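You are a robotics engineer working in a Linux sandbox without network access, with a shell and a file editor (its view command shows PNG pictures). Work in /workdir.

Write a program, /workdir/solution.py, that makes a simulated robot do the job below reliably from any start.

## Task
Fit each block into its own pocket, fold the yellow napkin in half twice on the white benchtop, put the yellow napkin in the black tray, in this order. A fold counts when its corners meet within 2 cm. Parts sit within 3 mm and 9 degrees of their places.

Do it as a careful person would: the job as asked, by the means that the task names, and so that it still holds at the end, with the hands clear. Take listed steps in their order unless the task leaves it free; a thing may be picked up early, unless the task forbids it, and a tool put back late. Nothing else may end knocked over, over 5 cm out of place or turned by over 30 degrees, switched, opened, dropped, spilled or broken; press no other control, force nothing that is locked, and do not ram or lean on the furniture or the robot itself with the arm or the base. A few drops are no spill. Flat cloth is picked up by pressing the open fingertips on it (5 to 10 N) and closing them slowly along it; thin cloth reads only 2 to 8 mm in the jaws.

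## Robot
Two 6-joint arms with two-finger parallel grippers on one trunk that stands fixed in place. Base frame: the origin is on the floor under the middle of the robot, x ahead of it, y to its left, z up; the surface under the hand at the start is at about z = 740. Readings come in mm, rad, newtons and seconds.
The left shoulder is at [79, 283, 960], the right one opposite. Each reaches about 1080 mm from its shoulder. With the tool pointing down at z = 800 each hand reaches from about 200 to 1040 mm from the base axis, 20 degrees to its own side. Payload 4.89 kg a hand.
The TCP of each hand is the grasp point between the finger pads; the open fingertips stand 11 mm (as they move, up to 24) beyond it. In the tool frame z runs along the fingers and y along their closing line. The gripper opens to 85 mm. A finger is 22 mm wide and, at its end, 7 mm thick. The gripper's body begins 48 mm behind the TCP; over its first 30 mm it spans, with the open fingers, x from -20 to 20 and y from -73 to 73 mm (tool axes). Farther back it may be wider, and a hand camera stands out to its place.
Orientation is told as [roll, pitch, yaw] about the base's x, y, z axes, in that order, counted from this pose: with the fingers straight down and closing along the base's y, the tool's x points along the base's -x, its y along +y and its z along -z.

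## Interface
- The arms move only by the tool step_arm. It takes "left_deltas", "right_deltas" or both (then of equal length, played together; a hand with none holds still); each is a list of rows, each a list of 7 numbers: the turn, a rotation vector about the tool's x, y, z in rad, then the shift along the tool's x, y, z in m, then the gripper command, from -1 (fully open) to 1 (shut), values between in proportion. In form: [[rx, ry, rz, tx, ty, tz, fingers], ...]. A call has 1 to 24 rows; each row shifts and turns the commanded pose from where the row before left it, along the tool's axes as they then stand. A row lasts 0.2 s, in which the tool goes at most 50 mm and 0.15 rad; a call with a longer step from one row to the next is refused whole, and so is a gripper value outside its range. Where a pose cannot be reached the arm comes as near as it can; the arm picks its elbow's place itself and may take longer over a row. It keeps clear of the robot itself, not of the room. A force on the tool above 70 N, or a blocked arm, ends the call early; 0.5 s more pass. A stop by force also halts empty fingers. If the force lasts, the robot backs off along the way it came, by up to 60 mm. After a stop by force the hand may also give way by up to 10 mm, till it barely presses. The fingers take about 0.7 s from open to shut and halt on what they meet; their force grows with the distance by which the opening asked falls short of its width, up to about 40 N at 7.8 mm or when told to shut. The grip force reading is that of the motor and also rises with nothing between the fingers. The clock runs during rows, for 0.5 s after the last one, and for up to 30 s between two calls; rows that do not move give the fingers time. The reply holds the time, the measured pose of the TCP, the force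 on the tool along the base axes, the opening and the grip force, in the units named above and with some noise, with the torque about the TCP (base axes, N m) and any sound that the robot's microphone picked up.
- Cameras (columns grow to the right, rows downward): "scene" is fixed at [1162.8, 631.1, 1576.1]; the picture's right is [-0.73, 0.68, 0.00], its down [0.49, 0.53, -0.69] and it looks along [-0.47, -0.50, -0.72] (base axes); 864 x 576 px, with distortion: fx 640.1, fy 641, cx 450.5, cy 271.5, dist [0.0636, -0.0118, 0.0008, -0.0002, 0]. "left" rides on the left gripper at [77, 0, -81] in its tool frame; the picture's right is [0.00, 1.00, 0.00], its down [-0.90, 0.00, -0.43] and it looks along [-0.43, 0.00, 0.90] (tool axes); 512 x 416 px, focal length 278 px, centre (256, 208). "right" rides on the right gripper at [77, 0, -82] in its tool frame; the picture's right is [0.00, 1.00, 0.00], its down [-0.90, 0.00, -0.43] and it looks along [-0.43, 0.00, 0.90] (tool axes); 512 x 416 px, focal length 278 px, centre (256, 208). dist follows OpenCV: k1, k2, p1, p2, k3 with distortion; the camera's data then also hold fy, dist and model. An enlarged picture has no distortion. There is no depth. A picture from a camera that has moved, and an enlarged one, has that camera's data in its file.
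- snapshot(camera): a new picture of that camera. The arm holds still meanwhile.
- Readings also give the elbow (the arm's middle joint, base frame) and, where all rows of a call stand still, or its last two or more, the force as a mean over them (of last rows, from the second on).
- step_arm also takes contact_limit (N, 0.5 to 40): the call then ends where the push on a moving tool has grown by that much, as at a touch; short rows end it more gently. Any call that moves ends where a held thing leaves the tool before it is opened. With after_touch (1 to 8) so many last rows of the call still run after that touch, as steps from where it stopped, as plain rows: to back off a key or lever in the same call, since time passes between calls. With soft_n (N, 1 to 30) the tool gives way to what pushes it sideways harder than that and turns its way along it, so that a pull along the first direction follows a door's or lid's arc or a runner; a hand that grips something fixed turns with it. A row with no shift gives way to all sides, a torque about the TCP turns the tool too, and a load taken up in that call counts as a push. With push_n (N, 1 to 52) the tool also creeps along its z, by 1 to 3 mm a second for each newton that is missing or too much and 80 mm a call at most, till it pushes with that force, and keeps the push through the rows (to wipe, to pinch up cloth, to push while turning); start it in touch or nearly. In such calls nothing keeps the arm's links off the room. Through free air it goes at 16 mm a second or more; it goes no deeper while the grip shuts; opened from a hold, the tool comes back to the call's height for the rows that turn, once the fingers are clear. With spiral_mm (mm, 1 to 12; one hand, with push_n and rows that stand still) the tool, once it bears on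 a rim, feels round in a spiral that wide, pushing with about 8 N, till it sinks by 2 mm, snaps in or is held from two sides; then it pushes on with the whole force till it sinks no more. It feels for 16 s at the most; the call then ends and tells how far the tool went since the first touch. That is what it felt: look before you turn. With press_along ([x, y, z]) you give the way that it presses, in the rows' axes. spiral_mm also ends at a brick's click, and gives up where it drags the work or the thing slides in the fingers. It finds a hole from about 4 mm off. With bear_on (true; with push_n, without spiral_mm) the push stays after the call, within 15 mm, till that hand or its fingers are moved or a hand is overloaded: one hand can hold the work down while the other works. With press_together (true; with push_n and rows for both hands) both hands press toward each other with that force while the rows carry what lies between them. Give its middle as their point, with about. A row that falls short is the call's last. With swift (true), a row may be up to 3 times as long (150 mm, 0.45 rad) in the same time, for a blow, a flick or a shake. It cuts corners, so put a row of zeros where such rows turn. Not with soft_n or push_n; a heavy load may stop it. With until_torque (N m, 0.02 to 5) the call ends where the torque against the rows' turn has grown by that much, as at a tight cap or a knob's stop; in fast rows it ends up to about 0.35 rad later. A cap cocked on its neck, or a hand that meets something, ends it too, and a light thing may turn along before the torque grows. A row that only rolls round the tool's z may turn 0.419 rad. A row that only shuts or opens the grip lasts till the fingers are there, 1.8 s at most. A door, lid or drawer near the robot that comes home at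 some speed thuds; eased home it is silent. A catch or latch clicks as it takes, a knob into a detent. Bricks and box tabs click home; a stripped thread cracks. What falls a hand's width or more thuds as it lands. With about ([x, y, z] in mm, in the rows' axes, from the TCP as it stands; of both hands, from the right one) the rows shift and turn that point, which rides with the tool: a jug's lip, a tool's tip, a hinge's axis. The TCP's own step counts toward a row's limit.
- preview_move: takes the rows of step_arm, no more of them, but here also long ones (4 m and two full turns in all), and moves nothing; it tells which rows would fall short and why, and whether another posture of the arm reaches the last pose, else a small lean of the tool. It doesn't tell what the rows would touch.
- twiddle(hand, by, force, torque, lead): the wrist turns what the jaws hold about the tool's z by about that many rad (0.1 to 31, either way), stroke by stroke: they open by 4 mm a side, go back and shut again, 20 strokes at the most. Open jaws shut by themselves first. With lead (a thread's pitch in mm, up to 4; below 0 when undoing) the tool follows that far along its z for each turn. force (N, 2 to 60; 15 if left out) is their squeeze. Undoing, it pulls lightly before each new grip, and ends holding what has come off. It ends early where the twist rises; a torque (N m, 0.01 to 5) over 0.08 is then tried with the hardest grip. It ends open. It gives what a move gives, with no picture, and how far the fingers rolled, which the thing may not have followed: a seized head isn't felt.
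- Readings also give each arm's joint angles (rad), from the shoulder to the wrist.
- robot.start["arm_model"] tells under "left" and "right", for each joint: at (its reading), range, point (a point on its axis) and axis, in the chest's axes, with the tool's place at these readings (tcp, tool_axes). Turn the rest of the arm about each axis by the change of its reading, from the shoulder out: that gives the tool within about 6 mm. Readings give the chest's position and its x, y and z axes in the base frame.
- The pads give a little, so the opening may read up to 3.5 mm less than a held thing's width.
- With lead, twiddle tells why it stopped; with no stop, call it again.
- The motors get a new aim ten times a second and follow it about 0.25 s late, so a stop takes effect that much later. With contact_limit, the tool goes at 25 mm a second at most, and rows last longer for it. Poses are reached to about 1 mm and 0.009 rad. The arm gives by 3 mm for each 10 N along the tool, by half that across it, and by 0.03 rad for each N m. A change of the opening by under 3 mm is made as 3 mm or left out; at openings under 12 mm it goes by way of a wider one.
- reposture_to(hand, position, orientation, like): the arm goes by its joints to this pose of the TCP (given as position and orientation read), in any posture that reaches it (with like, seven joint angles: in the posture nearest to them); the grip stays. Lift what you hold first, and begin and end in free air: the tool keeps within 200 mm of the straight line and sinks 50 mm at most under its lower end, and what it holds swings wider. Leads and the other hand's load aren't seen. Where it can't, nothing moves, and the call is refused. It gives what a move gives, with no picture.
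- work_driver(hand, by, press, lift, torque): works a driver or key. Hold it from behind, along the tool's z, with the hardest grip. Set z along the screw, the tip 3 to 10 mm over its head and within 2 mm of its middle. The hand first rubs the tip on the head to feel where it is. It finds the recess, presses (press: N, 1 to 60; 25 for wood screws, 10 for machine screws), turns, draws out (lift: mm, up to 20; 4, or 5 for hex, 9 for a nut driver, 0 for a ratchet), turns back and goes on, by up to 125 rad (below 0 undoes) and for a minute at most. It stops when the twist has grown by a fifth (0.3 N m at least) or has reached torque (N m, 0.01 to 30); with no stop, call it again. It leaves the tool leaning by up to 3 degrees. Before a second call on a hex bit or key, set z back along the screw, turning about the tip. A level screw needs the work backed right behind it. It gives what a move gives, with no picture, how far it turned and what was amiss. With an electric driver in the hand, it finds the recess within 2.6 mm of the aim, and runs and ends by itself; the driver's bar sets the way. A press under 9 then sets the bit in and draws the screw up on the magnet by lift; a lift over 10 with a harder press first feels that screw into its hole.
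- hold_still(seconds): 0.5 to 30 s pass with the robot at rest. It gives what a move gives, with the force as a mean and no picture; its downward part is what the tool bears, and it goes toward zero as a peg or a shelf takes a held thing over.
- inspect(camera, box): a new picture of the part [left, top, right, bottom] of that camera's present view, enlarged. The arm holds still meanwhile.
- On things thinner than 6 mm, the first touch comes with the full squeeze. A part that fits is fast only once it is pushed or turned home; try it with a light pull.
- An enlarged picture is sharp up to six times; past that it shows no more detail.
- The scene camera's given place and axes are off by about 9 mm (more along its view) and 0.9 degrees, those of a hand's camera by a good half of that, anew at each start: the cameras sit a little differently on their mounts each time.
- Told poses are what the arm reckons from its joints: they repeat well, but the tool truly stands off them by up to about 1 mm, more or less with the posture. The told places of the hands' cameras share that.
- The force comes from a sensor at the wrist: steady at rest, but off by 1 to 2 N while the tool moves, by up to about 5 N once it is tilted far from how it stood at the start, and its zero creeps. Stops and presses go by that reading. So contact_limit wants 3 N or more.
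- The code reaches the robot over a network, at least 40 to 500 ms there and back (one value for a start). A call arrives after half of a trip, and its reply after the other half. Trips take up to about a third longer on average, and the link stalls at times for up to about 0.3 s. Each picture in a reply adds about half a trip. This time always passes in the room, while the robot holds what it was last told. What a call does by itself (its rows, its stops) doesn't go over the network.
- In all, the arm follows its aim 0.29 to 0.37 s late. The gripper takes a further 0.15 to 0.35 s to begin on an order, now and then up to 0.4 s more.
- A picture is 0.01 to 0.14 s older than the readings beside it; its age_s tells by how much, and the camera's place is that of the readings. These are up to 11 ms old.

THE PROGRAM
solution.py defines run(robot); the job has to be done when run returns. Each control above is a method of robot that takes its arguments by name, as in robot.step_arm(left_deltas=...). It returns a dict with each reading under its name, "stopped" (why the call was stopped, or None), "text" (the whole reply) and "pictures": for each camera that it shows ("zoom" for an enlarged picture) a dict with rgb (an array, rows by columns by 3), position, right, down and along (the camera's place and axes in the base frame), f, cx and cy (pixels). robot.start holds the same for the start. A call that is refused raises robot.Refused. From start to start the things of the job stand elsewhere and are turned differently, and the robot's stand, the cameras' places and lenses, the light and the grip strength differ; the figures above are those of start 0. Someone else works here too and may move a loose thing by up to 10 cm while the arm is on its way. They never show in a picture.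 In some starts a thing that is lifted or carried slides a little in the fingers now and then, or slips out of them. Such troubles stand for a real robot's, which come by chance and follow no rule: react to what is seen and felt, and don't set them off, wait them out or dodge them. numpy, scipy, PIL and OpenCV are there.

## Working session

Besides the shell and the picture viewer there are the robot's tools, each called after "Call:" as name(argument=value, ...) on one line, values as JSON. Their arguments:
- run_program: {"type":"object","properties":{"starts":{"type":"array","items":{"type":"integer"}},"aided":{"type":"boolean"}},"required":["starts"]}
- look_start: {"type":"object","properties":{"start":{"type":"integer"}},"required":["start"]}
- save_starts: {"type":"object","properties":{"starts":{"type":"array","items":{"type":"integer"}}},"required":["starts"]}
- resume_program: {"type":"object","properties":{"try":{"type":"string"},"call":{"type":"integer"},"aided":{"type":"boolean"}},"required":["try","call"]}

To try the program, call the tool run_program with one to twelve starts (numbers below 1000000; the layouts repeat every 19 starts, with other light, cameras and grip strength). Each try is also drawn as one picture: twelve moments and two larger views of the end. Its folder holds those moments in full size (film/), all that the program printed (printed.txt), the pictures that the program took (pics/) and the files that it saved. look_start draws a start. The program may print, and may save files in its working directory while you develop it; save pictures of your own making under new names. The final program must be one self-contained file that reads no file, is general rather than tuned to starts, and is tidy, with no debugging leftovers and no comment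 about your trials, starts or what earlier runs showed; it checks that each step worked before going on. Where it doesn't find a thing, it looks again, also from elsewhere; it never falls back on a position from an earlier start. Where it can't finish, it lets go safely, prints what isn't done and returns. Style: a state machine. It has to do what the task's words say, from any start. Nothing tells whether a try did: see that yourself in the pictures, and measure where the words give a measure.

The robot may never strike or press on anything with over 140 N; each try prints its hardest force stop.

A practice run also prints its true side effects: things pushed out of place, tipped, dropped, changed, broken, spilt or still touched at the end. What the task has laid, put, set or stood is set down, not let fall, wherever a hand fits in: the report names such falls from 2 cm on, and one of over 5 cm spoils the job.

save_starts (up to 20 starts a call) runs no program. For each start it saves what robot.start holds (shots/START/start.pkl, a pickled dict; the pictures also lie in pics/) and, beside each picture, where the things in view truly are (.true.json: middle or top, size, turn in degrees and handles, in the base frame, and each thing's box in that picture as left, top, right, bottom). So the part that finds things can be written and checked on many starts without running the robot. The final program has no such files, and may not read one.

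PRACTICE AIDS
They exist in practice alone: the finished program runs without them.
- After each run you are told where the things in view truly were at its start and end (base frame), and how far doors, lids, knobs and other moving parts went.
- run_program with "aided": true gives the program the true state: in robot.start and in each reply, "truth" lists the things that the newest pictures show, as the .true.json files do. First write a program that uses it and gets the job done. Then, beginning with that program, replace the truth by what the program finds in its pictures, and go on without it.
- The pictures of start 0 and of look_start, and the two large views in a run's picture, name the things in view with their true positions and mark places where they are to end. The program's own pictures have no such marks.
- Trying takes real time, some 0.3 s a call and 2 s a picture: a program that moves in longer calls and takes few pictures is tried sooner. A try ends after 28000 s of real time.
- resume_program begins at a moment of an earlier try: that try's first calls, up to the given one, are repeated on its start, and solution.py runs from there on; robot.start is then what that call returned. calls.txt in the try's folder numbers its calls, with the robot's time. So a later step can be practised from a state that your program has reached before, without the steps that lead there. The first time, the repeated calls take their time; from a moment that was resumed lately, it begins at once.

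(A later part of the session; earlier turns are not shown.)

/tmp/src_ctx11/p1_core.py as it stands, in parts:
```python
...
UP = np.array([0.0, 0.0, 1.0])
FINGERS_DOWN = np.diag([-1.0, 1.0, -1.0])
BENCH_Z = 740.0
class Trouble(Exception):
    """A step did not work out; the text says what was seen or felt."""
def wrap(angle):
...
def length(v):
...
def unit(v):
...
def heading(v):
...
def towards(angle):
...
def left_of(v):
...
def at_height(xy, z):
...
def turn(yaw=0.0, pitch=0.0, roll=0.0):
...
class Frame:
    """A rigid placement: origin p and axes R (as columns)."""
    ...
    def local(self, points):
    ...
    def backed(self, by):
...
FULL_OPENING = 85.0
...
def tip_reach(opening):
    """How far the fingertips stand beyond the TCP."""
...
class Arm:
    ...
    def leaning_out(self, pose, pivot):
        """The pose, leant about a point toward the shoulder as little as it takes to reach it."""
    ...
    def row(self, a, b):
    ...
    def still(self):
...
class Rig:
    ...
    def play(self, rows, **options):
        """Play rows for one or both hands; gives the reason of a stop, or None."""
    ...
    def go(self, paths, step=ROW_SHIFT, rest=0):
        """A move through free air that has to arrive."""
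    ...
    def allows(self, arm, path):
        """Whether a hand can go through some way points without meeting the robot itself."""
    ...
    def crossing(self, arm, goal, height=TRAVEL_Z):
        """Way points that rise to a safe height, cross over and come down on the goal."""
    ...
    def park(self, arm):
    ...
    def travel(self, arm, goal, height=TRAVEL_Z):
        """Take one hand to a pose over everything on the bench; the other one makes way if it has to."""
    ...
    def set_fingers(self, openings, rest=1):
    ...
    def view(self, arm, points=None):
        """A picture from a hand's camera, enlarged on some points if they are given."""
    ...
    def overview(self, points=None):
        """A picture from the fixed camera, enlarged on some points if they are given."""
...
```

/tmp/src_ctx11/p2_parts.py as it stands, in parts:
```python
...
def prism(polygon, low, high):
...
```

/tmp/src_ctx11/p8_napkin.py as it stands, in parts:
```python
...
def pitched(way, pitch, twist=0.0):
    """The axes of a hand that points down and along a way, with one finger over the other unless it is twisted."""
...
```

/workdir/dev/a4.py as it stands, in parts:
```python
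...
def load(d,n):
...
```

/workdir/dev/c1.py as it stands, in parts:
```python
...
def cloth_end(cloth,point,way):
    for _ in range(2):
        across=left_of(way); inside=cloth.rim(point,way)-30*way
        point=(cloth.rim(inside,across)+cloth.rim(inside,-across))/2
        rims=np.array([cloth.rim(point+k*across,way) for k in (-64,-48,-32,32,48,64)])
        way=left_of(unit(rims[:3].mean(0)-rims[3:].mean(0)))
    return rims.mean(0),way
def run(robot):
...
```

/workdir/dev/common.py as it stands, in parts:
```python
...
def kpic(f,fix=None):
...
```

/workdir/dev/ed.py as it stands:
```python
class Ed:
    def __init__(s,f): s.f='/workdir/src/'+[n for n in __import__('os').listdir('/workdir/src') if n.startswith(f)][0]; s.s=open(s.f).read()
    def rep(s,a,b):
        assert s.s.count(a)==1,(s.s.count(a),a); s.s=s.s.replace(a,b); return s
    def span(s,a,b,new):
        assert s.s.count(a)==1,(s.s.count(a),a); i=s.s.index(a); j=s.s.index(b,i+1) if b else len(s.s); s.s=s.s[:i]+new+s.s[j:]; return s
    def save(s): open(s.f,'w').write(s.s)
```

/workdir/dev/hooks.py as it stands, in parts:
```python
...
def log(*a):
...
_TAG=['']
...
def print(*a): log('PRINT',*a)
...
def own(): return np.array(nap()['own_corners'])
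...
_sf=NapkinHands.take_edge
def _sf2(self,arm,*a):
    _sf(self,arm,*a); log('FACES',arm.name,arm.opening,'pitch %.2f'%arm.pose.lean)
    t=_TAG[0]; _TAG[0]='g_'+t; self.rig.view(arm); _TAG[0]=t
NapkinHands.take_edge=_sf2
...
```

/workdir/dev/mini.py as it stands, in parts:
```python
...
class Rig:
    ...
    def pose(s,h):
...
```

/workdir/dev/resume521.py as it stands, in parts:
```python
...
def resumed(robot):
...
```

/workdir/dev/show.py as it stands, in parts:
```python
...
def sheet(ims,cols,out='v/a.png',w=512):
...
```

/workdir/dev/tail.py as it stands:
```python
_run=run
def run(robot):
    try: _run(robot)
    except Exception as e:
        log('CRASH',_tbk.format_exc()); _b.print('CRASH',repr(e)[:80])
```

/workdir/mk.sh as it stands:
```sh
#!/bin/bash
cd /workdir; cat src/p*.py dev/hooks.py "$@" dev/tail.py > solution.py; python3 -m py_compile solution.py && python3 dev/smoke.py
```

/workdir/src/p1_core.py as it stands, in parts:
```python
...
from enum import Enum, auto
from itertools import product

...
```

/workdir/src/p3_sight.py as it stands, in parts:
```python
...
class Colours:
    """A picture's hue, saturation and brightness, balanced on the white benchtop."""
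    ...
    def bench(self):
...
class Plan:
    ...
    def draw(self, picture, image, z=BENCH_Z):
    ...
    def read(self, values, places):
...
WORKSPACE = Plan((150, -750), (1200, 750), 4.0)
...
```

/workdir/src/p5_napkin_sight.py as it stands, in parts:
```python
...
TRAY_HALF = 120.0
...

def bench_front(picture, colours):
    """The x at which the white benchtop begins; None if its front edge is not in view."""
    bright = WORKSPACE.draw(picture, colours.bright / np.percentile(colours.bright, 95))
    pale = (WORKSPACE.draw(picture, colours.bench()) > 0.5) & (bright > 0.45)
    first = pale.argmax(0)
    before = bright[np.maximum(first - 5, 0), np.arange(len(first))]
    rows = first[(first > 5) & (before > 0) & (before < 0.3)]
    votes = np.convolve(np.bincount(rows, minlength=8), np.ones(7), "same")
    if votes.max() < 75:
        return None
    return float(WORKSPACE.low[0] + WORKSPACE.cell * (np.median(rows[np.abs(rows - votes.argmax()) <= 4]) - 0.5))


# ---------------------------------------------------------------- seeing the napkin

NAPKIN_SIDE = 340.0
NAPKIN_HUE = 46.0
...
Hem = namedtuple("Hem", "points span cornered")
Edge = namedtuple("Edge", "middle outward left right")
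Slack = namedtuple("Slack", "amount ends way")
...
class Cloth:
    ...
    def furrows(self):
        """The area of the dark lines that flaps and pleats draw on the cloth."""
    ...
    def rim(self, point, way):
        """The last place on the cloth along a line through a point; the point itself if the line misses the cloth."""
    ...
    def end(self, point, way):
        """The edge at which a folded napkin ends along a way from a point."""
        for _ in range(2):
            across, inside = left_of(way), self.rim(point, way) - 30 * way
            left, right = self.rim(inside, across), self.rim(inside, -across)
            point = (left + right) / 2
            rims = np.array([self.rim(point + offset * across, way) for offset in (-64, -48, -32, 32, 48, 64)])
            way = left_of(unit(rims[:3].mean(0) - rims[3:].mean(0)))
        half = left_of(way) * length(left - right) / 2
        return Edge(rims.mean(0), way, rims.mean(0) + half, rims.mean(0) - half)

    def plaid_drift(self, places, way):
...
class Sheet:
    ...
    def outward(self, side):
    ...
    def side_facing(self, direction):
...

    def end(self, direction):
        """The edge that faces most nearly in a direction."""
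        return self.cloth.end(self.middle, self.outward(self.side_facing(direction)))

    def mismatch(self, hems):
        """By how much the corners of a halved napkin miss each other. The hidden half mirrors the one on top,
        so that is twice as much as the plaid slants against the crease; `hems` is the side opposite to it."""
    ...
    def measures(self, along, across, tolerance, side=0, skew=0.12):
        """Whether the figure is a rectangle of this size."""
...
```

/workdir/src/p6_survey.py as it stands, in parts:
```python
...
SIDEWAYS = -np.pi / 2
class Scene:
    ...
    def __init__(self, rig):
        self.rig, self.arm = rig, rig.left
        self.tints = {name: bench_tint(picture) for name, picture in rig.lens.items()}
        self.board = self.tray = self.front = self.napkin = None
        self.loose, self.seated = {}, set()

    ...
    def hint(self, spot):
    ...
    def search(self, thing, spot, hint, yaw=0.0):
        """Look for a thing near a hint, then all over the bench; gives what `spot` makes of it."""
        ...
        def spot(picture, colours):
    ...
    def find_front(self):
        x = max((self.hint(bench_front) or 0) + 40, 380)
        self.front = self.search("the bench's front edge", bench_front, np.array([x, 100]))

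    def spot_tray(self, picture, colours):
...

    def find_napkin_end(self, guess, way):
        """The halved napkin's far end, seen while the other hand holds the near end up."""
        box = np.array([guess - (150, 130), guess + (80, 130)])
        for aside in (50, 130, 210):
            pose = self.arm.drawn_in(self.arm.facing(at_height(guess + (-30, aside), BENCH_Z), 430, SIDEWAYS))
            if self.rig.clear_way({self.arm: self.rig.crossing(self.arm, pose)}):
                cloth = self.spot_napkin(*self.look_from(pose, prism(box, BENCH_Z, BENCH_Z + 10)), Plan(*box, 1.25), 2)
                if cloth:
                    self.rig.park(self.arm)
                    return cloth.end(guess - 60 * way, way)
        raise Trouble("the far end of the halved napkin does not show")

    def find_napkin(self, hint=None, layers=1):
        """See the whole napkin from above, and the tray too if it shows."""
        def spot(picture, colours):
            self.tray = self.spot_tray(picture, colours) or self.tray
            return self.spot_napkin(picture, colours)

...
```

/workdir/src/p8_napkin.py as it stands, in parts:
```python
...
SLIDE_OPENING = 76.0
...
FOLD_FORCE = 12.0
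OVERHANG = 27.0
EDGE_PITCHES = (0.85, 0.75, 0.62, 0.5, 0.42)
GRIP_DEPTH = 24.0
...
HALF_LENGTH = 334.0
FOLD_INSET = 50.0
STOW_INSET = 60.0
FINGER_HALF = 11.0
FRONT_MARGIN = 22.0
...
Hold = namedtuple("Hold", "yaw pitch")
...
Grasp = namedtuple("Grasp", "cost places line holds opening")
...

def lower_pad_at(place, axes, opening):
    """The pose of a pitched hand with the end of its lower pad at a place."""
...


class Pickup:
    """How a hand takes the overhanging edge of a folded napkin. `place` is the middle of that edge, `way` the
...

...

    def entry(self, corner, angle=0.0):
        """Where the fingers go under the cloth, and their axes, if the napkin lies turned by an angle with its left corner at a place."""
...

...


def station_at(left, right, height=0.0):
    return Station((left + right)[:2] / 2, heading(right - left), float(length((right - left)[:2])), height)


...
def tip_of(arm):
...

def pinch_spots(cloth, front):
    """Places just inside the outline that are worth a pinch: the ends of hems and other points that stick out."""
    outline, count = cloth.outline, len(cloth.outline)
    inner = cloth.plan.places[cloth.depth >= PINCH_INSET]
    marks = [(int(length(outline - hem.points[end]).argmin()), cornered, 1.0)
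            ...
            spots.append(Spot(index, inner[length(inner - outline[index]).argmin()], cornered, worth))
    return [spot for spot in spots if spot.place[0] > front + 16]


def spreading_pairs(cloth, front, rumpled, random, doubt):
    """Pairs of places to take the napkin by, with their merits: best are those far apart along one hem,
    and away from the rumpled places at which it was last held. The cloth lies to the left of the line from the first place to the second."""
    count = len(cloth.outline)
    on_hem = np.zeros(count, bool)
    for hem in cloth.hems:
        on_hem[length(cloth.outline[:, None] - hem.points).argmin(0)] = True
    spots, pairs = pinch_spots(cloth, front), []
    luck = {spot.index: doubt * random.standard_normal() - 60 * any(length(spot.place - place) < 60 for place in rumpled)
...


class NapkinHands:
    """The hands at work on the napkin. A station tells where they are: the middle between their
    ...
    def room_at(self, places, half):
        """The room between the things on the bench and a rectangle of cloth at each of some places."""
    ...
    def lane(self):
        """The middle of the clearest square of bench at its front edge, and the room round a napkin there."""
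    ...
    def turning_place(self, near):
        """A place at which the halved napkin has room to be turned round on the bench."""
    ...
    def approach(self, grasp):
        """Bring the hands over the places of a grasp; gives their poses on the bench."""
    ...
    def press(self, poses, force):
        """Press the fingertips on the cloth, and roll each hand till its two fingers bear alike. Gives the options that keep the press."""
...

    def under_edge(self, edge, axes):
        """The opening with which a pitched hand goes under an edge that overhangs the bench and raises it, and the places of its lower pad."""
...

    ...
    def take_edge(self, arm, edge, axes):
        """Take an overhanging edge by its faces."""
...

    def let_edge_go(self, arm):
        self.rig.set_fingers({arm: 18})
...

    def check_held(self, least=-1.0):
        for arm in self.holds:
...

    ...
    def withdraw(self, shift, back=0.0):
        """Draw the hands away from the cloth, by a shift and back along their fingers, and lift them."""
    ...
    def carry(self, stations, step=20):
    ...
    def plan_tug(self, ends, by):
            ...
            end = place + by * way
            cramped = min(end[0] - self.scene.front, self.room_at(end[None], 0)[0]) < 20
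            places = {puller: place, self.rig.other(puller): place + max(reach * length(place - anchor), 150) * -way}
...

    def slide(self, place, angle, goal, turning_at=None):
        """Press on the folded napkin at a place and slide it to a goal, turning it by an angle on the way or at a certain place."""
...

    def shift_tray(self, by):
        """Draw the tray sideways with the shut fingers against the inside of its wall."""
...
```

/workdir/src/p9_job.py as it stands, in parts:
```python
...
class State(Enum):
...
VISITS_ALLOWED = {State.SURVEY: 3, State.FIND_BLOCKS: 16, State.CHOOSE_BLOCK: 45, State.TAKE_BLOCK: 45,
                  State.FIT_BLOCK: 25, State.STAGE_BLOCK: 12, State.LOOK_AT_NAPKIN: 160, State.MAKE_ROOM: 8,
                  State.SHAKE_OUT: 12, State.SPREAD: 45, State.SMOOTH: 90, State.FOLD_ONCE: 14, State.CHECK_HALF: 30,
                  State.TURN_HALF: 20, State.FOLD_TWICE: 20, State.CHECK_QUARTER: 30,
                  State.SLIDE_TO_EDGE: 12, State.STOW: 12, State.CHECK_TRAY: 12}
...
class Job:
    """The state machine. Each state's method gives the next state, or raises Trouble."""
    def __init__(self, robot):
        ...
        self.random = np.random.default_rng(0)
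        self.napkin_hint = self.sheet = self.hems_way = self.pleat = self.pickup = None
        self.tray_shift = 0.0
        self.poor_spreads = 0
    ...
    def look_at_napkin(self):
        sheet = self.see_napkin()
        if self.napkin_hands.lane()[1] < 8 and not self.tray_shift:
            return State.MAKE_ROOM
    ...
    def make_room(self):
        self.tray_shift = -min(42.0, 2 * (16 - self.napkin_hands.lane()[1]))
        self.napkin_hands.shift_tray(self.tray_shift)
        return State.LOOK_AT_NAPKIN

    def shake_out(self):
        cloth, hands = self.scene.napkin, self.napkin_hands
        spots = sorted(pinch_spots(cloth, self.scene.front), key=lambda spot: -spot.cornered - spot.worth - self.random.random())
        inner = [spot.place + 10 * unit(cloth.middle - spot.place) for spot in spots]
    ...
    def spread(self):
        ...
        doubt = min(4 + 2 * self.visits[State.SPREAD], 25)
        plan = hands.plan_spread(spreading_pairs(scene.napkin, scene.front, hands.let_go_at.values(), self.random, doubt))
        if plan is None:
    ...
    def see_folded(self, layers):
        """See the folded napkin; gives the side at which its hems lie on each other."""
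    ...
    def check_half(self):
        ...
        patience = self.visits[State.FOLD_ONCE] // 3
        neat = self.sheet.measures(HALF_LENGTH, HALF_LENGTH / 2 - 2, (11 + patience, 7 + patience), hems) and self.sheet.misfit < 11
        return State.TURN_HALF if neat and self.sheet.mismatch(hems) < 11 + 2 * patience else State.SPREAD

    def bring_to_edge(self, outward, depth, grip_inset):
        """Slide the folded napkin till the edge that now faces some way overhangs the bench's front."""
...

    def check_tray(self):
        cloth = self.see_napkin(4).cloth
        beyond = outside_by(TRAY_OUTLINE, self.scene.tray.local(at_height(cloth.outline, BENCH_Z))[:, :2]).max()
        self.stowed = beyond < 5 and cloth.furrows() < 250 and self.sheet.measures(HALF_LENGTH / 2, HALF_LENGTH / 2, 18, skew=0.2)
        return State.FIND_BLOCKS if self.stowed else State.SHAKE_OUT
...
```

View /workdir/v/a.png

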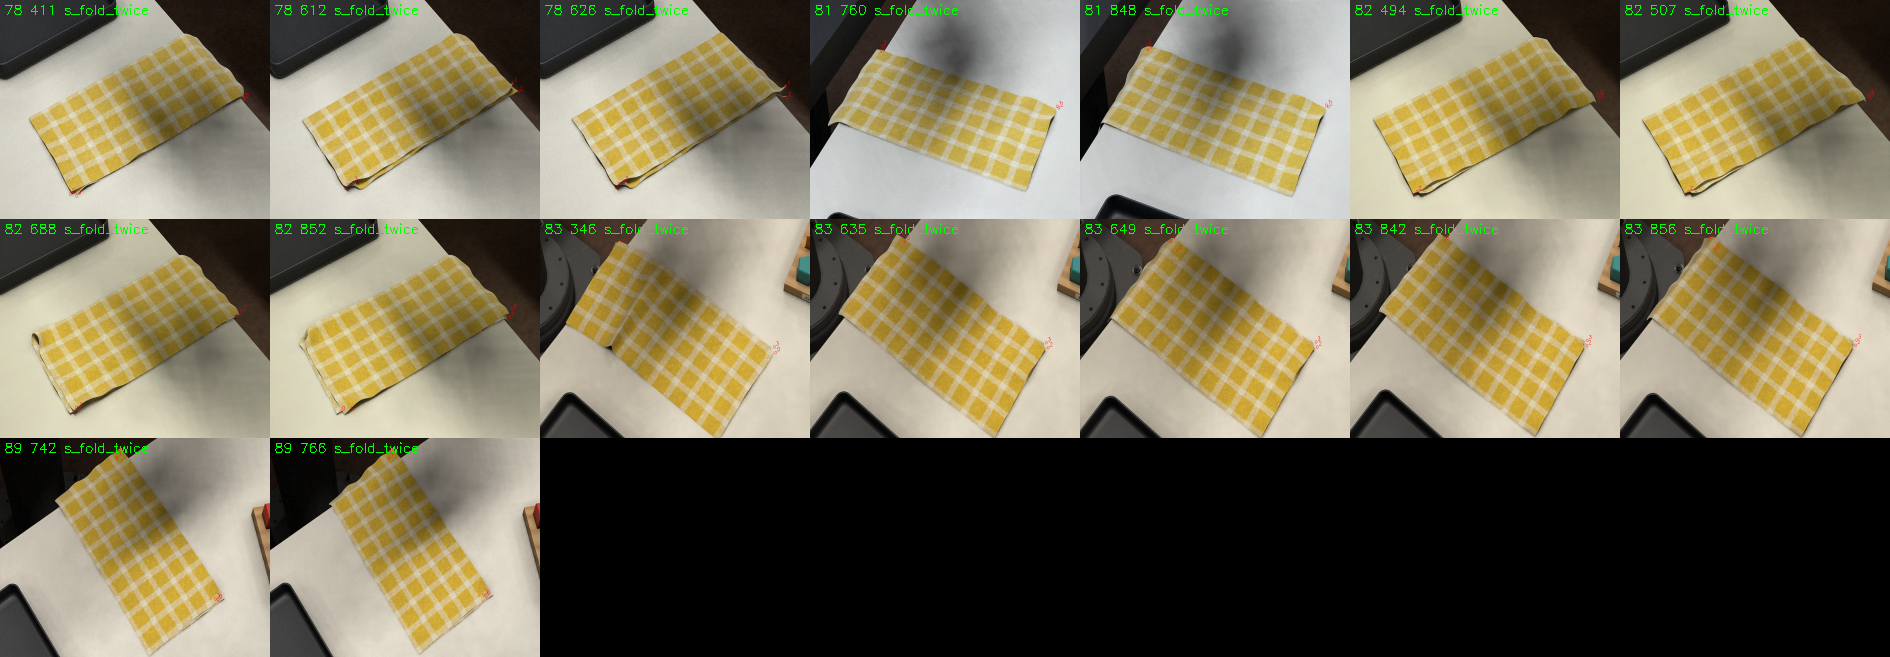

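```bash
cd /workdir && cat > dev/w5.py <<'E'
OVERHANG=23.; GRIP_DEPTH=22.; FOLD_INSET=80.
ARC=[(-305,35,0.5),(-285,50,0.1),(-250,50,-0.3),(-200,40,-0.45),(-120,30,-0.45),(-60,24,-0.45),(-26,16,-0.45)]
SHOTS=(1,3,4,6)
def fold_over(self,sheet,pickup):
    rig,arm=self.rig,self.rig.right
    near,far=sheet.end((-1,0)),sheet.end((1,0)); along=unit(far.middle-near.middle)
    log('ENDS',near.middle,far.middle,near.outward,far.outward)
    self.take_edge(arm,*pickup.entry(near.right-2*along,heading(-near.outward)))
    end=Frame(at_height(far.left,BENCH_Z),turn(heading(along)))
    def at(run,h,lean):
        p=end@Frame((run,pickup.grip[1],h),turn(0,pickup.pitch-lean)@pickup.axes)
        return arm.leaning_out(p.backed(tip_reach(0)),p.p)
    last=0
    for k in SHOTS:
        rig.go({arm:[at(*p) for p in ARC[last:k+1]]},step=10,rest=1); last=k+1
        t=_TAG[0]; _TAG[0]='t3'; c=tip_of(arm)[:2]; rig.overview(prism(np.array([c-(100,100),c+(70,100)]),740,820)); _TAG[0]=t
        log('AT',k,np.int32(own()).tolist(),'lean %.2f'%arm.pose.lean,arm.opening)
    rig.set_fingers({arm:18}); self.withdraw(np.array([8.,0,0]),back=30)
NapkinHands.fold_over=fold_over
def run(robot):
    job=resumed(robot); job.napkin_hint=np.array([700,-220.]); job.tray_shift=-36; job.hems_way=towards(np.pi)
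    VISITS_ALLOWED.update({State.SHAKE_OUT:0,State.SPREAD:0,State.FIND_BLOCKS:0,State.SLIDE_TO_EDGE:0}); job.run(State.CHECK_HALF)
E
./mk.sh dev/resume521.py dev/w5.py; python3 dev/sh.py 3 400 81_81 g_fold,759; sed -n '/^\[761 /,/^\[766 /p' runs/081_start81/log.txt | cut -c1-170; sed -n '/^\[743 /,/^\[746 /p' runs/081_start89/log.txt | cut -c1-420
```

```text
smoke ok
[761 1375s/2818]   step_arm 17  l p[381.8, 540.7, 1049.6] a[-0.004, 0.006, 0.0] f[-0.6, 0.3, -0.4] t-0.07 w85.1 stops so far: 4, the hardest at 70 N
[762 1379s/2821]   step_arm 16  r p[213.2, 2.4, 858.6] a[-0.021, -0.007, -0.623] f[0.1, -0.9, 0.4] t-0.12 w72.8 stops so far: 4, the hardest at 70 N
[763 1383s/2829]   step_arm 19  r p[212.3, -34.3, 782.6] a[-0.019, 0.007, -0.616] f[0.1, 0.0, 0.4] t0.00 w73.9 stops so far: 4, the hardest at 70 N
[764 1386s/2833]   step_arm 11  r p[212.6, 0.1, 770.7] a[-0.019, 0.007, -0.618] f[0.0, -0.7, 0.7] t-0.09 w0.0 stops so far: 4, the hardest at 70 N
[764 1386s/2833] FACES right 0.0 pitch 0.62
[765 1386s/2834]   pic right g_fold_twice
[765 1386s/2834] PRINT FOLD_TWICE: the right jaws read 0.0 mm, which is not a good pinch of cloth
[766 1388s/2838]   step_arm 2  r p[212.5, 0.2, 771.4] a[-0.019, 0.007, -0.618] f[-0.2, -0.9, 2.2] t-0.09 w38.4 stops so far: 4, the hardest at 70 N
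[743 1520s/3101]   step_arm 16  l p[378.3, 539.7, 1050.3] a[0.006, -0.002, 0.003] f[-0.5, 1.3, 0.8] t0.00 w85.2 stops so far: 2, the hardest at 70 N
[744 1525s/3104]   step_arm 16  r p[334.5, 13.9, 858.4] a[1.595, -0.0, -0.851] f[0.3, 0.1, 2.1] t-0.26 w52.1 stops so far: 2, the hardest at 70 N
[745 1528s/3106]   step_arm 18  r p[355.1, 16.3, 749.7] a[1.595, -0.0, -0.851] f[0.5, 0.6, 1.3] t-0.21 w52.1 right hand out of reach, approached as far as the arm can: row 10 (row 10: the arm would meet the robot's body; short by 5.0 mm and 0.0 rad) stops so far: 2, the hardest at 70 N
[745 1528s/3106] PRINT FOLD_TWICE: the right hand ended 35 mm short (out of reach)
[746 1529s/3106]   step_arm 2  r p[355.0, 16.1, 749.5] a[1.595, -0.0, -0.851] f[0.4, 0.5, 1.3] t-0.18 w52.1 stops so far: 2, the hardest at 70 N
```

View /workdir/v/a.png

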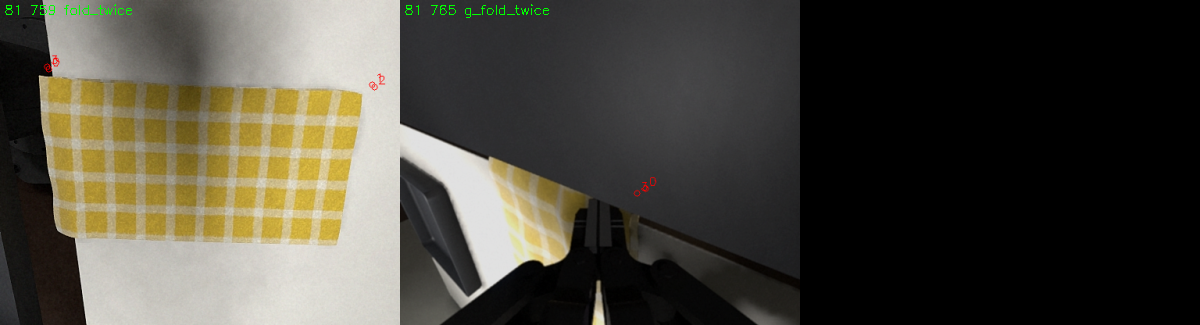

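Call:
resume_program(try="049_start15", call=386, aided=true)

```text
start 15: the program ran to its end; ended at 847 s after 48 calls; force stops 0; side effects: none; picture: runs/082_start15/film.png
truly, at the start (base frame, mm): block board middle [955.0, 77.0, 750.0], turned 40.0 degrees; square block middle [925.0, 253.0, 761.0], turned 166.0 degrees; round block middle [708.0, 32.0, 761.0], turned -103.0 degrees; hexagonal block middle [652.0, -49.0, 761.0], turned -45.0 degrees; triangular block middle [817.0, 362.0, 761.0], turned 133.0 degrees; oblong block middle [677.0, 112.0, 761.0], turned -30.0 degrees; half-round block middle [810.0, 13.0, 761.0], turned -86.0 degrees; pentagonal block middle [741.0, 303.0, 761.0], turned 18.0 degrees; oval block middle [792.0, 108.0, 761.0], turned -159.0 degrees; trapezoid block middle [647.0, 395.0, 761.0], turned -75.0 degrees; yellow napkin middle [818.0, -199.0, 760.0], its own corners [[808.0, -108.0, 741.0], [742.0, -179.0, 741.0], [819.0, -292.0, 741.0], [905.0, -139.0, 741.0]], 27% lying open; white benchtop top [925.0, -150.0, 740.0], turned -90.0 degrees; kit tray top [770.0, -485.0, 744.0], turned -90.0 degrees; black tray middle [770.0, -485.0, 755.0], turned -90.0 degrees
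truly, at the end (base frame, mm): block board middle [955.0, 77.0, 750.0], turned 40.0 degrees; square block middle [877.0, 84.0, 768.0], turned 129.0 degrees; round block middle [919.0, 119.0, 768.0], turned -95.0 degrees; hexagonal block middle [962.0, 155.0, 768.0], turned -21.0 degrees; triangular block middle [910.0, 37.0, 768.0], turned 160.0 degrees; oblong block middle [955.0, 77.0, 768.0], turned 39.0 degrees; half-round block middle [997.0, 114.0, 768.0], turned 40.0 degrees; pentagonal block middle [948.0, 0.0, 768.0], turned -33.0 degrees; oval block middle [990.0, 34.0, 768.0], turned -141.0 degrees; trapezoid block middle [1034.0, 69.0, 768.0], turned 40.0 degrees; yellow napkin middle [816.0, -212.0, 743.0], its own corners [[913.0, -141.0, 741.0], [914.0, -136.0, 747.0], [882.0, -147.0, 743.0], [880.0, -140.0, 746.0]], 28% lying open; white benchtop top [925.0, -150.0, 740.0], turned -90.0 degrees; kit tray top [771.0, -520.0, 744.0], turned -90.0 degrees
```

```bash
cd /workdir && cat > dev/f2.sh <<'E'
r=$(ls -d runs/*_start* | tail -1); n=$((10#${r:5:3})); grep -E "ENDS|AT |FACES|PRINT|GAPS check_q|CRASH" -A0 $r/log.txt | grep -v "^--" | sed 's/^\[[^]]*\]//' | cut -c1-150; python3 dev/sh.py 5 330 ${n}_${r##*start} t3,s_check_q x
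E
bash dev/f2.sh
```

```text
 ENDS [561.08, -217.86] [885.6, -218.05] [-1.0, -0.04] [1.0, -0.0]
 FACES right 1.9 pitch 0.85
 AT 1 [[886, -140, 741], [885, -135, 748], [578, -150, 792], [567, -146, 783]] lean 0.10 1.9
 AT 3 [[886, -140, 741], [885, -135, 748], [713, -149, 770], [707, -142, 762]] lean 0.45 1.9
 AT 4 [[886, -140, 741], [886, -135, 748], [788, -148, 762], [787, -141, 758]] lean 0.45 1.9
 AT 6 [[913, -141, 741], [914, -136, 748], [882, -149, 751], [880, -141, 749]] lean 0.30 1.9
 GAPS check_quarter [7, 31, 33, 34, 34, 7] MAX 34 [[1, 5, 6], [-31, -6, 2], [-33, 1, 5]]
 PRINT Gave up at SHAKE_OUT: the napkin is not in the tray, folded twice.
```

View /workdir/v/a.png

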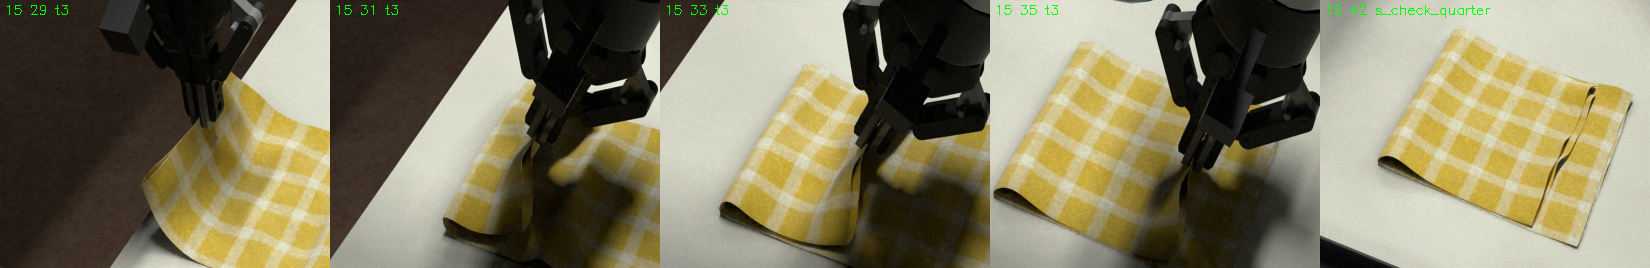

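```bash
cd /workdir && sed -i 's/^ARC=.*/ARC=[(-305,35,0.5),(-285,50,0.1),(-250,50,-0.3),(-200,45,-0.45),(-145,58,-0.45),(-100,70,-0.45),(-65,62,-0.45),(-40,40,-0.45),(-26,18,-0.45)]/; s/^SHOTS=.*/SHOTS=(4,5,6,8)/' dev/w5.py && ./mk.sh dev/resume521.py dev/w5.py
```

```text
smoke ok
```

Call:
resume_program(try="049_start15", call=386, aided=true)

```text
start 15: the program ran to its end; ended at 848 s after 49 calls; force stops 0; side effects: none; picture: runs/083_start15/film.png
truly, at the start (base frame, mm): block board middle [955.0, 77.0, 750.0], turned 40.0 degrees; square block middle [925.0, 253.0, 761.0], turned 166.0 degrees; round block middle [708.0, 32.0, 761.0], turned -103.0 degrees; hexagonal block middle [652.0, -49.0, 761.0], turned -45.0 degrees; triangular block middle [817.0, 362.0, 761.0], turned 133.0 degrees; oblong block middle [677.0, 112.0, 761.0], turned -30.0 degrees; half-round block middle [810.0, 13.0, 761.0], turned -86.0 degrees; pentagonal block middle [741.0, 303.0, 761.0], turned 18.0 degrees; oval block middle [792.0, 108.0, 761.0], turned -159.0 degrees; trapezoid block middle [647.0, 395.0, 761.0], turned -75.0 degrees; yellow napkin middle [818.0, -199.0, 760.0], its own corners [[808.0, -108.0, 741.0], [742.0, -179.0, 741.0], [819.0, -292.0, 741.0], [905.0, -139.0, 741.0]], 27% lying open; white benchtop top [925.0, -150.0, 740.0], turned -90.0 degrees; kit tray top [770.0, -485.0, 744.0], turned -90.0 degrees; black tray middle [770.0, -485.0, 755.0], turned -90.0 degrees
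truly, at the end (base frame, mm): block board middle [955.0, 77.0, 750.0], turned 40.0 degrees; square block middle [877.0, 84.0, 768.0], turned 129.0 degrees; round block middle [919.0, 119.0, 768.0], turned -95.0 degrees; hexagonal block middle [962.0, 155.0, 768.0], turned -21.0 degrees; triangular block middle [910.0, 37.0, 768.0], turned 160.0 degrees; oblong block middle [955.0, 77.0, 768.0], turned 39.0 degrees; half-round block middle [997.0, 114.0, 768.0], turned 40.0 degrees; pentagonal block middle [948.0, 0.0, 768.0], turned -33.0 degrees; oval block middle [990.0, 34.0, 768.0], turned -141.0 degrees; trapezoid block middle [1034.0, 69.0, 768.0], turned 40.0 degrees; yellow napkin middle [800.0, -212.0, 743.0], its own corners [[883.0, -139.0, 741.0], [883.0, -133.0, 744.0], [876.0, -144.0, 744.0], [874.0, -137.0, 747.0]], 25% lying open; white benchtop top [925.0, -150.0, 740.0], turned -90.0 degrees; kit tray top [771.0, -520.0, 744.0], turned -90.0 degrees
```

```bash
cd /workdir && bash dev/f2.sh
```

```text
 ENDS [557.93, -208.29] [883.2, -217.37] [-1.0, 0.05] [1.0, 0.01]
 FACES right 1.9 pitch 0.85
 AT 4 [[882, -139, 741], [882, -134, 748], [758, -146, 794], [759, -138, 790]] lean 0.45 1.9
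 AT 5 [[882, -139, 741], [882, -134, 748], [801, -145, 807], [801, -138, 804]] lean 0.46 1.9
 AT 6 [[882, -139, 741], [882, -134, 748], [836, -146, 801], [835, -139, 798]] lean 0.40 1.9
 AT 8 [[883, -139, 741], [883, -133, 746], [872, -145, 759], [872, -139, 755]] lean 0.30 1.9
 GAPS check_quarter [6, 9, 11, 13, 10, 7] MAX 13 [[0, 6, 3], [-7, -5, 3], [-9, 2, 6]]
 PRINT Gave up at SLIDE_TO_EDGE: the napkin is not in the tray, folded twice.
```

View /workdir/v/a.png

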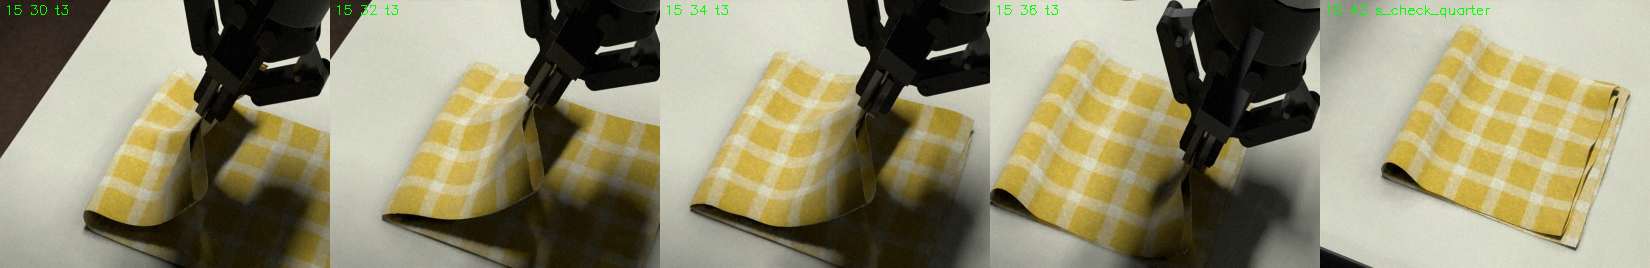

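```bash
cd /workdir && cat > /tmp/e1.py <<'E'
exec(open('dev/ed.py').read())
e=Ed('p5')
e.span('def bench_front(','\n\n# ---------------------------------------------------------------- seeing the napkin','''def bench_edge(picture, colours, axis=0):
    """The x (axis 0) or y (axis 1) at which the white benchtop begins; None if that edge is not in view."""
    bright, pale = (WORKSPACE.draw(picture, image).swapaxes(0, axis)
                    for image in (colours.bright / np.percentile(colours.bright, 95), colours.bench()))
    first = ((pale > 0.5) & (bright > 0.45)).argmax(0)
    before = bright[np.maximum(first - 5, 0), np.arange(len(first))]
    rows = first[(first > 5) & (before > 0) & (before < 0.3)]
    votes = np.convolve(np.bincount(rows, minlength=8), np.ones(7), "same")
    if votes.max() < (75, 40)[axis]:
        return None
    return float(WORKSPACE.low[axis] + WORKSPACE.cell * (np.median(rows[np.abs(rows - votes.argmax()) <= 4]) - 0.5))
''')
e.rep('''Edge = namedtuple("Edge", "middle outward left right")''','''Edge = namedtuple("Edge", "middle outward")''')
e.rep('''            left, right = self.rim(inside, across), self.rim(inside, -across)
            point = (left + right) / 2
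''','''            point = (self.rim(inside, across) + self.rim(inside, -across)) / 2
''')
e.rep('''        half = left_of(way) * length(left - right) / 2
        return Edge(rims.mean(0), way, rims.mean(0) + half, rims.mean(0) - half)
''','''        return Edge(rims.mean(0), way)
''')
e.rep('''    def end(self, direction):
        """The edge that faces most nearly in a direction."""
        return self.cloth.end(self.middle, self.outward(self.side_facing(direction)))
''','''    def end(self, direction):
        """The frame at the middle of the edge that faces most nearly in a direction, with its x pointing outward."""
        way = self.outward(self.side_facing(direction))
        near, far = (self.cloth.end(self.middle, sign * way).middle for sign in (-1, 1))
        return Frame(at_height(far, BENCH_Z), turn(heading(far - near)))
''')
e.rep('''Edge = namedtuple("Edge", "middle outward")
''','')
e.rep('''        """The edge at which a folded napkin ends along a way from a point."""''','''        """The middle of the edge at which a folded napkin ends along a way from a point."""''')
e.rep('return Edge(rims.mean(0), way)','return rims.mean(0)')
e.rep('sign * way).middle for','sign * way) for')
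e.save()

e=Ed('p6')
e.rep('self.board = self.tray = self.front = self.napkin = None','self.board = self.tray = self.front = self.side = self.napkin = None')
e.rep('''        x = max((self.hint(bench_front) or 0) + 40, 380)
        self.front = self.search("the bench's front edge", bench_front, np.array([x, 100]))
''','''        x = max((self.hint(bench_edge) or 0) + 40, 380)
        self.front = self.search("the bench's front edge", bench_edge, np.array([x, 100]))

    def find_side(self):
        self.side = self.search("the bench's right edge", partial(bench_edge, axis=1), self.tray.p + (200, 20, 0), SIDEWAYS)

    def inland(self, place):
        """How far a place is from those edges of the bench that the napkin comes near."""
        return min(place[0] - self.front, np.inf if self.side is None else place[1] - self.side)
''')
e.span('    def find_napkin_end(','    def find_napkin(self','')
e.save()
e=Ed('p1'); e.rep('from itertools import product','from functools import partial\nfrom itertools import product'); e.save()

e=Ed('p8')
e.span('OVERHANG = 27.0','FINGER_HALF','''HALF_LENGTH = 333.0
QUARTER_SIDE = 164.0
OVERHANGS = {HALF_LENGTH: 24.0, QUARTER_SIDE: 26.0}
EDGE_PITCHES = (0.85, 0.75, 0.62)
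TOWARD_CORNER = 25.0
''')
e.span('class Pickup:','def station_at(left','')
e.span('def lower_pad_at','def station_at(left','''def pitched(origin, run, height, pitch, twist, opening=0.0):
    """The pose of a hand that points down and along a frame's x, one finger over the other, with its lower pad's end at a run and a height."""
    axes = turn(0, -pitch) @ turn(np.pi / 2 + twist) @ FINGERS_DOWN
    return origin @ Frame((run + opening / 2 * np.cos(pitch), 0, height + opening / 2 * np.sin(pitch)), axes).backed(tip_reach(opening))


def scooping(ledge, pitch, twist):
    """The opening and the poses with which the lower finger goes under cloth that droops over a ledge, and raises it."""
    depth = min(34, FULL_OPENING * np.sin(pitch) - 17)
    opening = min(FULL_OPENING, (depth + 22) / np.sin(pitch))
    path = (-45, 90), (-38, 10 - depth), (-26, -depth), (-5 - 12 * (EDGE_PITCHES[0] - pitch), -depth), (-9, -12), (-2, 10)
    return opening, [pitched(ledge, run, height, pitch, twist, opening) for run, height in path]


''')
e.rep('def pinch_spots(cloth, front):','def pinch_spots(scene):')
e.rep('''    outline, count = cloth.outline, len(cloth.outline)
    inner =''','''    cloth = scene.napkin
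    outline, count = cloth.outline, len(cloth.outline)
    inner =''')
e.rep('if spot.place[0] > front + 16]','if scene.inland(spot.place) > 16]')
e.rep('def spreading_pairs(cloth, front, rumpled','def spreading_pairs(scene, rumpled')
e.rep('''    count = len(cloth.outline)
    on_hem''','''    cloth = scene.napkin
    count = len(cloth.outline)
    on_hem''')
e.rep('pinch_spots(cloth, front), []','pinch_spots(scene), []')
e.rep('min(end[0] - self.scene.front, self.room_at','min(self.scene.inland(end), self.room_at')
e.span('    def under_edge(self','    def let_edge_go','''    def edge_hold(self, ledge, pitches=EDGE_PITCHES):
        """The pitch and the twist with which the right hand can get under cloth at a ledge, or None."""
        arm = self.rig.right
        for pitch, twist in product(pitches, (0, np.pi)):
            arm.order, poses = scooping(ledge, pitch, twist)
            if self.rig.allows(arm, self.rig.crossing(arm, poses[0]) + poses[1:]):
                return pitch, twist
        return None

    def take_edge(self, ledge, least):
        """Take the cloth that overhangs a ledge by its faces, with the right hand; gives the hand's pitch and twist."""
        arm, hold = self.rig.right, self.edge_hold(ledge, EDGE_PITCHES + (0.5,))
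        if hold is None:
            raise Trouble("the right hand cannot get under the folded napkin's edge")
        arm.order, poses = scooping(ledge, *hold)
        self.rig.travel(arm, poses[0])
        self.holds[arm] = Hold(0.0, hold[0])
        self.rig.go({arm: poses[1:]}, step=(25, 10, 8, 6, 6), rest=1)
        orders = (*np.linspace(arm.order, 13, int(arm.order / 8)), 0)
        poses = [pitched(ledge, -2, 10, *hold, max(order, 4)) for order in orders]
        rows = []
        for arm.order, a, b in zip(orders[1:], poses, poses[1:]):
            rows.append(arm.row(a, b))
        self.rig.play({arm: rows + [arm.still()] * 2})
        self.check_held(least)
        return hold

''')
e.span('    def let_edge_go','    def check_held','''    def let_edge_go(self, shift=0 * UP):
        self.rig.set_fingers({self.rig.right: 18})
        self.withdraw(shift, back=30)

''')
e.span('    def slide(self','    def shift_tray(self','''    def slide(self, place, stops):
        """Press on the folded napkin at a place and slide it through some stops (x, y and the angle turned so far)."""
        arm, stops, angle = self.rig.right, np.array([(*place, 0), *stops]), stops[-1][2]
        grasp = Grasp(0.0, {arm: place}, np.copysign(np.pi / 2, angle) - angle, {arm: Hold(0.0, 0.0)}, SLIDE_OPENING)
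        pressing = self.press(self.approach(grasp), 9)
        poses = [arm.pose]
        for a, b in zip(stops, stops[1:]):
            count = int(max(length((b - a)[:2]) / 8, abs((b - a)[2]) / 0.09)) + 2
            poses += [Frame(arm.pose.p + at_height(step[:2] - place, 0), turn(1.03 * step[2]) @ arm.pose.R)
                      for step in np.linspace(a, b, count)[1:]]
        self.rig.play({arm: [arm.row(a, b) for a, b in zip(poses, poses[1:])] + [arm.still()]}, **pressing)
        self.withdraw(20 * UP)

    def find_ledge(self, y, depth):
        """A frame on the bench's edge, with its x pointing inland, at which a folded napkin of some depth can be taken:
        at the front, or, if the robot's stand leaves no room for that, at the side beyond the tray."""
        scene = self.scene
        if scene.side is None:
            middles = np.array([(scene.front + depth / 2, y + aside) for aside in (0, 40, -40, 80, -80, 120)])
            roomy = middles[self.room_at(middles, (depth / 2 + 15, NAPKIN_SIDE / 4)) > 15]
            for pitch, (_, y) in product(EDGE_PITCHES, roomy):
                ledge = Frame((scene.front, y, BENCH_Z))
                if self.edge_hold(ledge, (pitch,)):
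                    return ledge
            scene.find_side()
        return Frame((scene.tray.p[0] + TRAY_HALF + 125, scene.side, BENCH_Z), turn(np.pi / 2))

    def slide_to(self, ledge, far, depth):
        """Slide a folded napkin of some depth, given the frame of its far end, till its near end overhangs a ledge; gives the angle turned."""
        place, goal = far.carry((-depth / 2, 0, 0))[:2], ledge.carry((depth / 2 - OVERHANGS[depth], 0, 0))[:2]
        angle, stops = wrap(ledge.yaw - far.yaw), []
        if depth == HALF_LENGTH and abs(angle) > 0.3:
            stops = [(*self.turning_place(place), turned) for turned in (0, angle)]
        if ledge.yaw and goal[0] - place[0] > 50:
            past_tray = self.scene.tray.p[1] + TRAY_HALF + depth / 2 + 20
            stops += [(x, past_tray, angle) for x in (place[0], goal[0])]
        self.slide(place, stops + [(*goal, angle)])
        return angle

    def fold_over(self, ledge, far):
        """Take the halved napkin's overhanging end and roll it over on to the far end. A low start keeps the corners
        from flopping back, and a higher finish keeps the upper half from dragging the lower one along."""
        arm, near = self.rig.right, ledge.local(far.carry((-HALF_LENGTH, 0, 0)))
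        pitch, twist = self.take_edge(ledge @ Frame((0, near[1], 0)), least=1.0)
        path = [(-283, 35, min(pitch, 0.5)), (-263, 50, 0.1), (-228, 50, -0.3), (-178, 45, -0.45), (-123, 58, -0.45),
                (-78, 70, -0.45), (-42, 62, -0.45), (-15, 40, -0.45), (4, 18, -0.45)]
        poses = [pitched(far, run + near[0] + 2, height, lean, twist) for run, height, lean in path]
        self.rig.go({arm: [arm.leaning_out(pose, pose.backed(-tip_reach(0)).p) for pose in poses]}, step=10, rest=1)
        self.check_held(least=1.0)
        self.let_edge_go(8 * far.R[:, 0])

    def stow(self, ledge, far):
        """Take all layers of the folded napkin near their free corners, let it hang, and trail it down in the tray."""
        rig, arm, half = self.rig, self.rig.right, NAPKIN_SIDE / 4
        here = ledge @ Frame((0, ledge.local(far.carry((-QUARTER_SIDE, TOWARD_CORNER, 0)))[1], 0))
        _, twist = self.take_edge(here, least=2.0)
        rig.go({arm: [pitched(here, 10, 80, 0.55, twist), pitched(here, 60, 2 * half + 35, 0.3, twist)]}, step=12)
        path = [(half + 15, 2 * half + 35, 0.3), (half + 5, 2 * half - 10, 0.3), (0.45 * half, 1.45 * half, 0.45),
                (60 - half, 55, 0.6), (27 - half, 20, 0.6)]
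        for quarters in (0, 1, -1, 2):
            lined_up = self.scene.tray @ Frame((0, 0, 0), turn(ledge.yaw + quarters * np.pi / 2)) @ Frame((0, TOWARD_CORNER, 0))
            poses = [pitched(lined_up, *point, twist) for point in path]
            if rig.allows(arm, poses + [poses[-1].backed(30)]):
                rig.go({arm: poses[:2]}, step=20, rest=2)
                self.check_held(least=2.0)
                rig.go({arm: poses[2:]}, step=10, rest=1)
                self.let_edge_go()
                return
        raise Trouble("the right hand cannot lay the napkin in the tray")

''')
e.save()

e=Ed('p9')
e.rep('self.pleat = self.pickup = None\n        self.tray_shift = 0.0','self.pleat = self.ledge = self.tray_home = None')
e.rep('< 8 and not self.tray_shift:','< 8 and self.tray_home is None:')
e.rep('''        self.tray_shift = -min(42.0, 2 * (16 - self.napkin_hands.lane()[1]))
        self.napkin_hands.shift_tray(self.tray_shift)
''','''        self.tray_home = self.scene.tray.p[1]
        self.napkin_hands.shift_tray(-min(42.0, 2 * (16 - self.napkin_hands.lane()[1])))
''')
e.rep('pinch_spots(cloth, self.scene.front)','pinch_spots(self.scene)')
e.rep('spreading_pairs(scene.napkin, scene.front, hands','spreading_pairs(scene, hands')
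e.span('    def bring_to_edge(','    def check_tray(','''    def bring_to_ledge(self, inland, depth):
        """Slide the folded napkin till it overhangs a ledge, with the edge that now faces some way as its far end."""
        hands = self.napkin_hands
        self.ledge = hands.find_ledge(self.sheet.middle[1], depth)
        self.rig.park(self.rig.left)
        self.napkin_hint = self.ledge.carry((depth / 2, 0, 0))
        angle = hands.slide_to(self.ledge, self.sheet.end(inland), depth)
        self.hems_way = turn(angle)[:2, :2] @ self.hems_way

    def far_end(self, inland, depth):
        """The frame of the folded napkin's far end if its near end overhangs the ledge as it should, or else None."""
        far = self.sheet.end(inland)
        near = self.ledge.local(far.carry((-depth, 0, 0)))
        return far if abs(near[0] + OVERHANGS[depth]) < 5 and abs(wrap(far.yaw - self.ledge.yaw)) < 0.1 else None

    def turn_half(self):
        self.bring_to_ledge(-left_of(self.hems_way), HALF_LENGTH)
        return State.FOLD_TWICE

    def fold_twice(self):
        hems = self.see_folded(2)
        if not self.sheet.measures(HALF_LENGTH - 15, QUARTER_SIDE, (25, 15), hems):
            return State.SPREAD
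        far = self.far_end(-left_of(self.hems_way), HALF_LENGTH)
        if far is None:
            return State.TURN_HALF
        self.rig.park(self.rig.left)
        self.napkin_hint = far.carry((-QUARTER_SIDE / 2, 0, 0))
        self.napkin_hands.fold_over(self.ledge, far)
        return State.CHECK_QUARTER

    def check_quarter(self):
        self.see_folded(4)
        tolerance = 9 + self.visits[State.FOLD_ONCE] // 3
        neat = self.sheet.measures(QUARTER_SIDE, QUARTER_SIDE, tolerance) and self.sheet.misfit < tolerance + 2
        return State.SLIDE_TO_EDGE if neat and self.sheet.cloth.furrows() < 150 else State.SHAKE_OUT

    def slide_to_edge(self):
        self.bring_to_ledge(-self.hems_way, QUARTER_SIDE)
        if self.tray_home is not None:
            self.napkin_hands.shift_tray(self.tray_home - self.scene.tray.p[1])
            self.tray_home = None
        return State.STOW

    def stow(self):
        self.see_folded(4)
        far = self.far_end(-self.hems_way, QUARTER_SIDE)
        if far is None:
            return State.SLIDE_TO_EDGE
        self.rig.park(self.rig.left)
        self.napkin_hands.stow(self.ledge, far)
        self.napkin_hint = self.scene.tray.p[:2]
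        return State.CHECK_TRAY

''')
e.rep('self.sheet.measures(HALF_LENGTH, HALF_LENGTH / 2 - 2, (11','self.sheet.measures(HALF_LENGTH, QUARTER_SIDE + 1, (11')
e.rep('self.sheet.measures(HALF_LENGTH / 2, HALF_LENGTH / 2, 18, skew=0.2)','self.sheet.measures(QUARTER_SIDE + 3, QUARTER_SIDE + 3, 18, skew=0.2)')
e.save()
s=open('dev/hooks.py').read()
s=s.replace('''def _sf2(self,arm,*a):
    _sf(self,arm,*a); log('FACES',arm.name,arm.opening,'pitch %.2f'%arm.pose.lean)
    t=_TAG[0]; _TAG[0]='g_'+t; self.rig.view(arm); _TAG[0]=t''','''def _sf2(self,ledge,least):
    arm=self.rig.right
    try: return _sf(self,ledge,least)
    finally:
        log('FACES',arm.name,arm.opening,'pitch %.2f'%arm.pose.lean,ledge.p[:2].round())
        t=_TAG[0]; _TAG[0]='g_'+t; self.rig.view(arm); _TAG[0]=t''')
s+='''_fe=Job.far_end
def _fe2(self,inland,depth):
    f=self.sheet.end(inland); log('FAR',f.p[:2],'over',-self.ledge.local(f.carry((-depth,0,0)))[0],'yaw',f.yaw); return _fe(self,inland,depth)
Job.far_end=_fe2
'''
open('dev/hooks.py','w').write(s)
E
python3 /tmp/e1.py; grep -n "bench_front\|tray_shift\|pickup\|OVERHANG\b" src/*.py dev/hooks.py
cat > dev/q2.py <<'E'
exec(open('dev/common.py').read())
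for d in sorted(glob.glob('runs/081_start*')):
    out=[]
    for f in sorted(glob.glob(d+'/k/*.pkl'))[:400]:
        k=pickle.load(open(f,'rb'))
        if k['camera']=='left' and (k['tag'] in('survey','check_tray') and k['reply']['left_position'][1]<100):
            p,k=kpic(f); out.append((k['tag'][:2],int(k['reply']['left_position'][1]),bench_edge(p,Colours(p,k['tint']),1)))
            T=k['T']
    print(d[-2:],T['white benchtop']['top'][1]-500 if 'white benchtop' in T else None,[o for o in out if o[2] or o[1]<-100])
E
python3 dev/q2.py
```

```text
76 -500.0 [('su', -25, -216.0)]
77 -550.0 [('su', 99, -268.0), ('su', -179, -700.0), ('ch', -298, -700.0), ('ch', -298, None)]
78 -500.0 [('su', -82, -648.0), ('su', -82, -216.0)]
81 -600.0 [('su', -170, None), ('su', -170, -316.0)]
82 -500.0 [('su', 99, -216.0), ('su', -117, None)]
83 -550.0 [('su', -89, -700.0)]
84 -650.0 [('su', -252, None), ('su', -187, None), ('su', -187, -364.0)]
86 -450.0 [('ch', -241, -600.0), ('ch', -241, None)]
87 -500.0 [('su', -52, -648.0)]
89 -500.0 [('su', 99, -220.0), ('su', -44, -216.0)]
92 -550.0 [('su', 99, -268.0), ('su', -39, -268.0), ('su', -51, -268.0), ('su', -19, -268.0), ('su', -50, -268.0), ('su', -209, None)]
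94 -600.0 [('su', -132, None), ('su', -132, None), ('ch', -319, None), ('ch', -319, None)]
```

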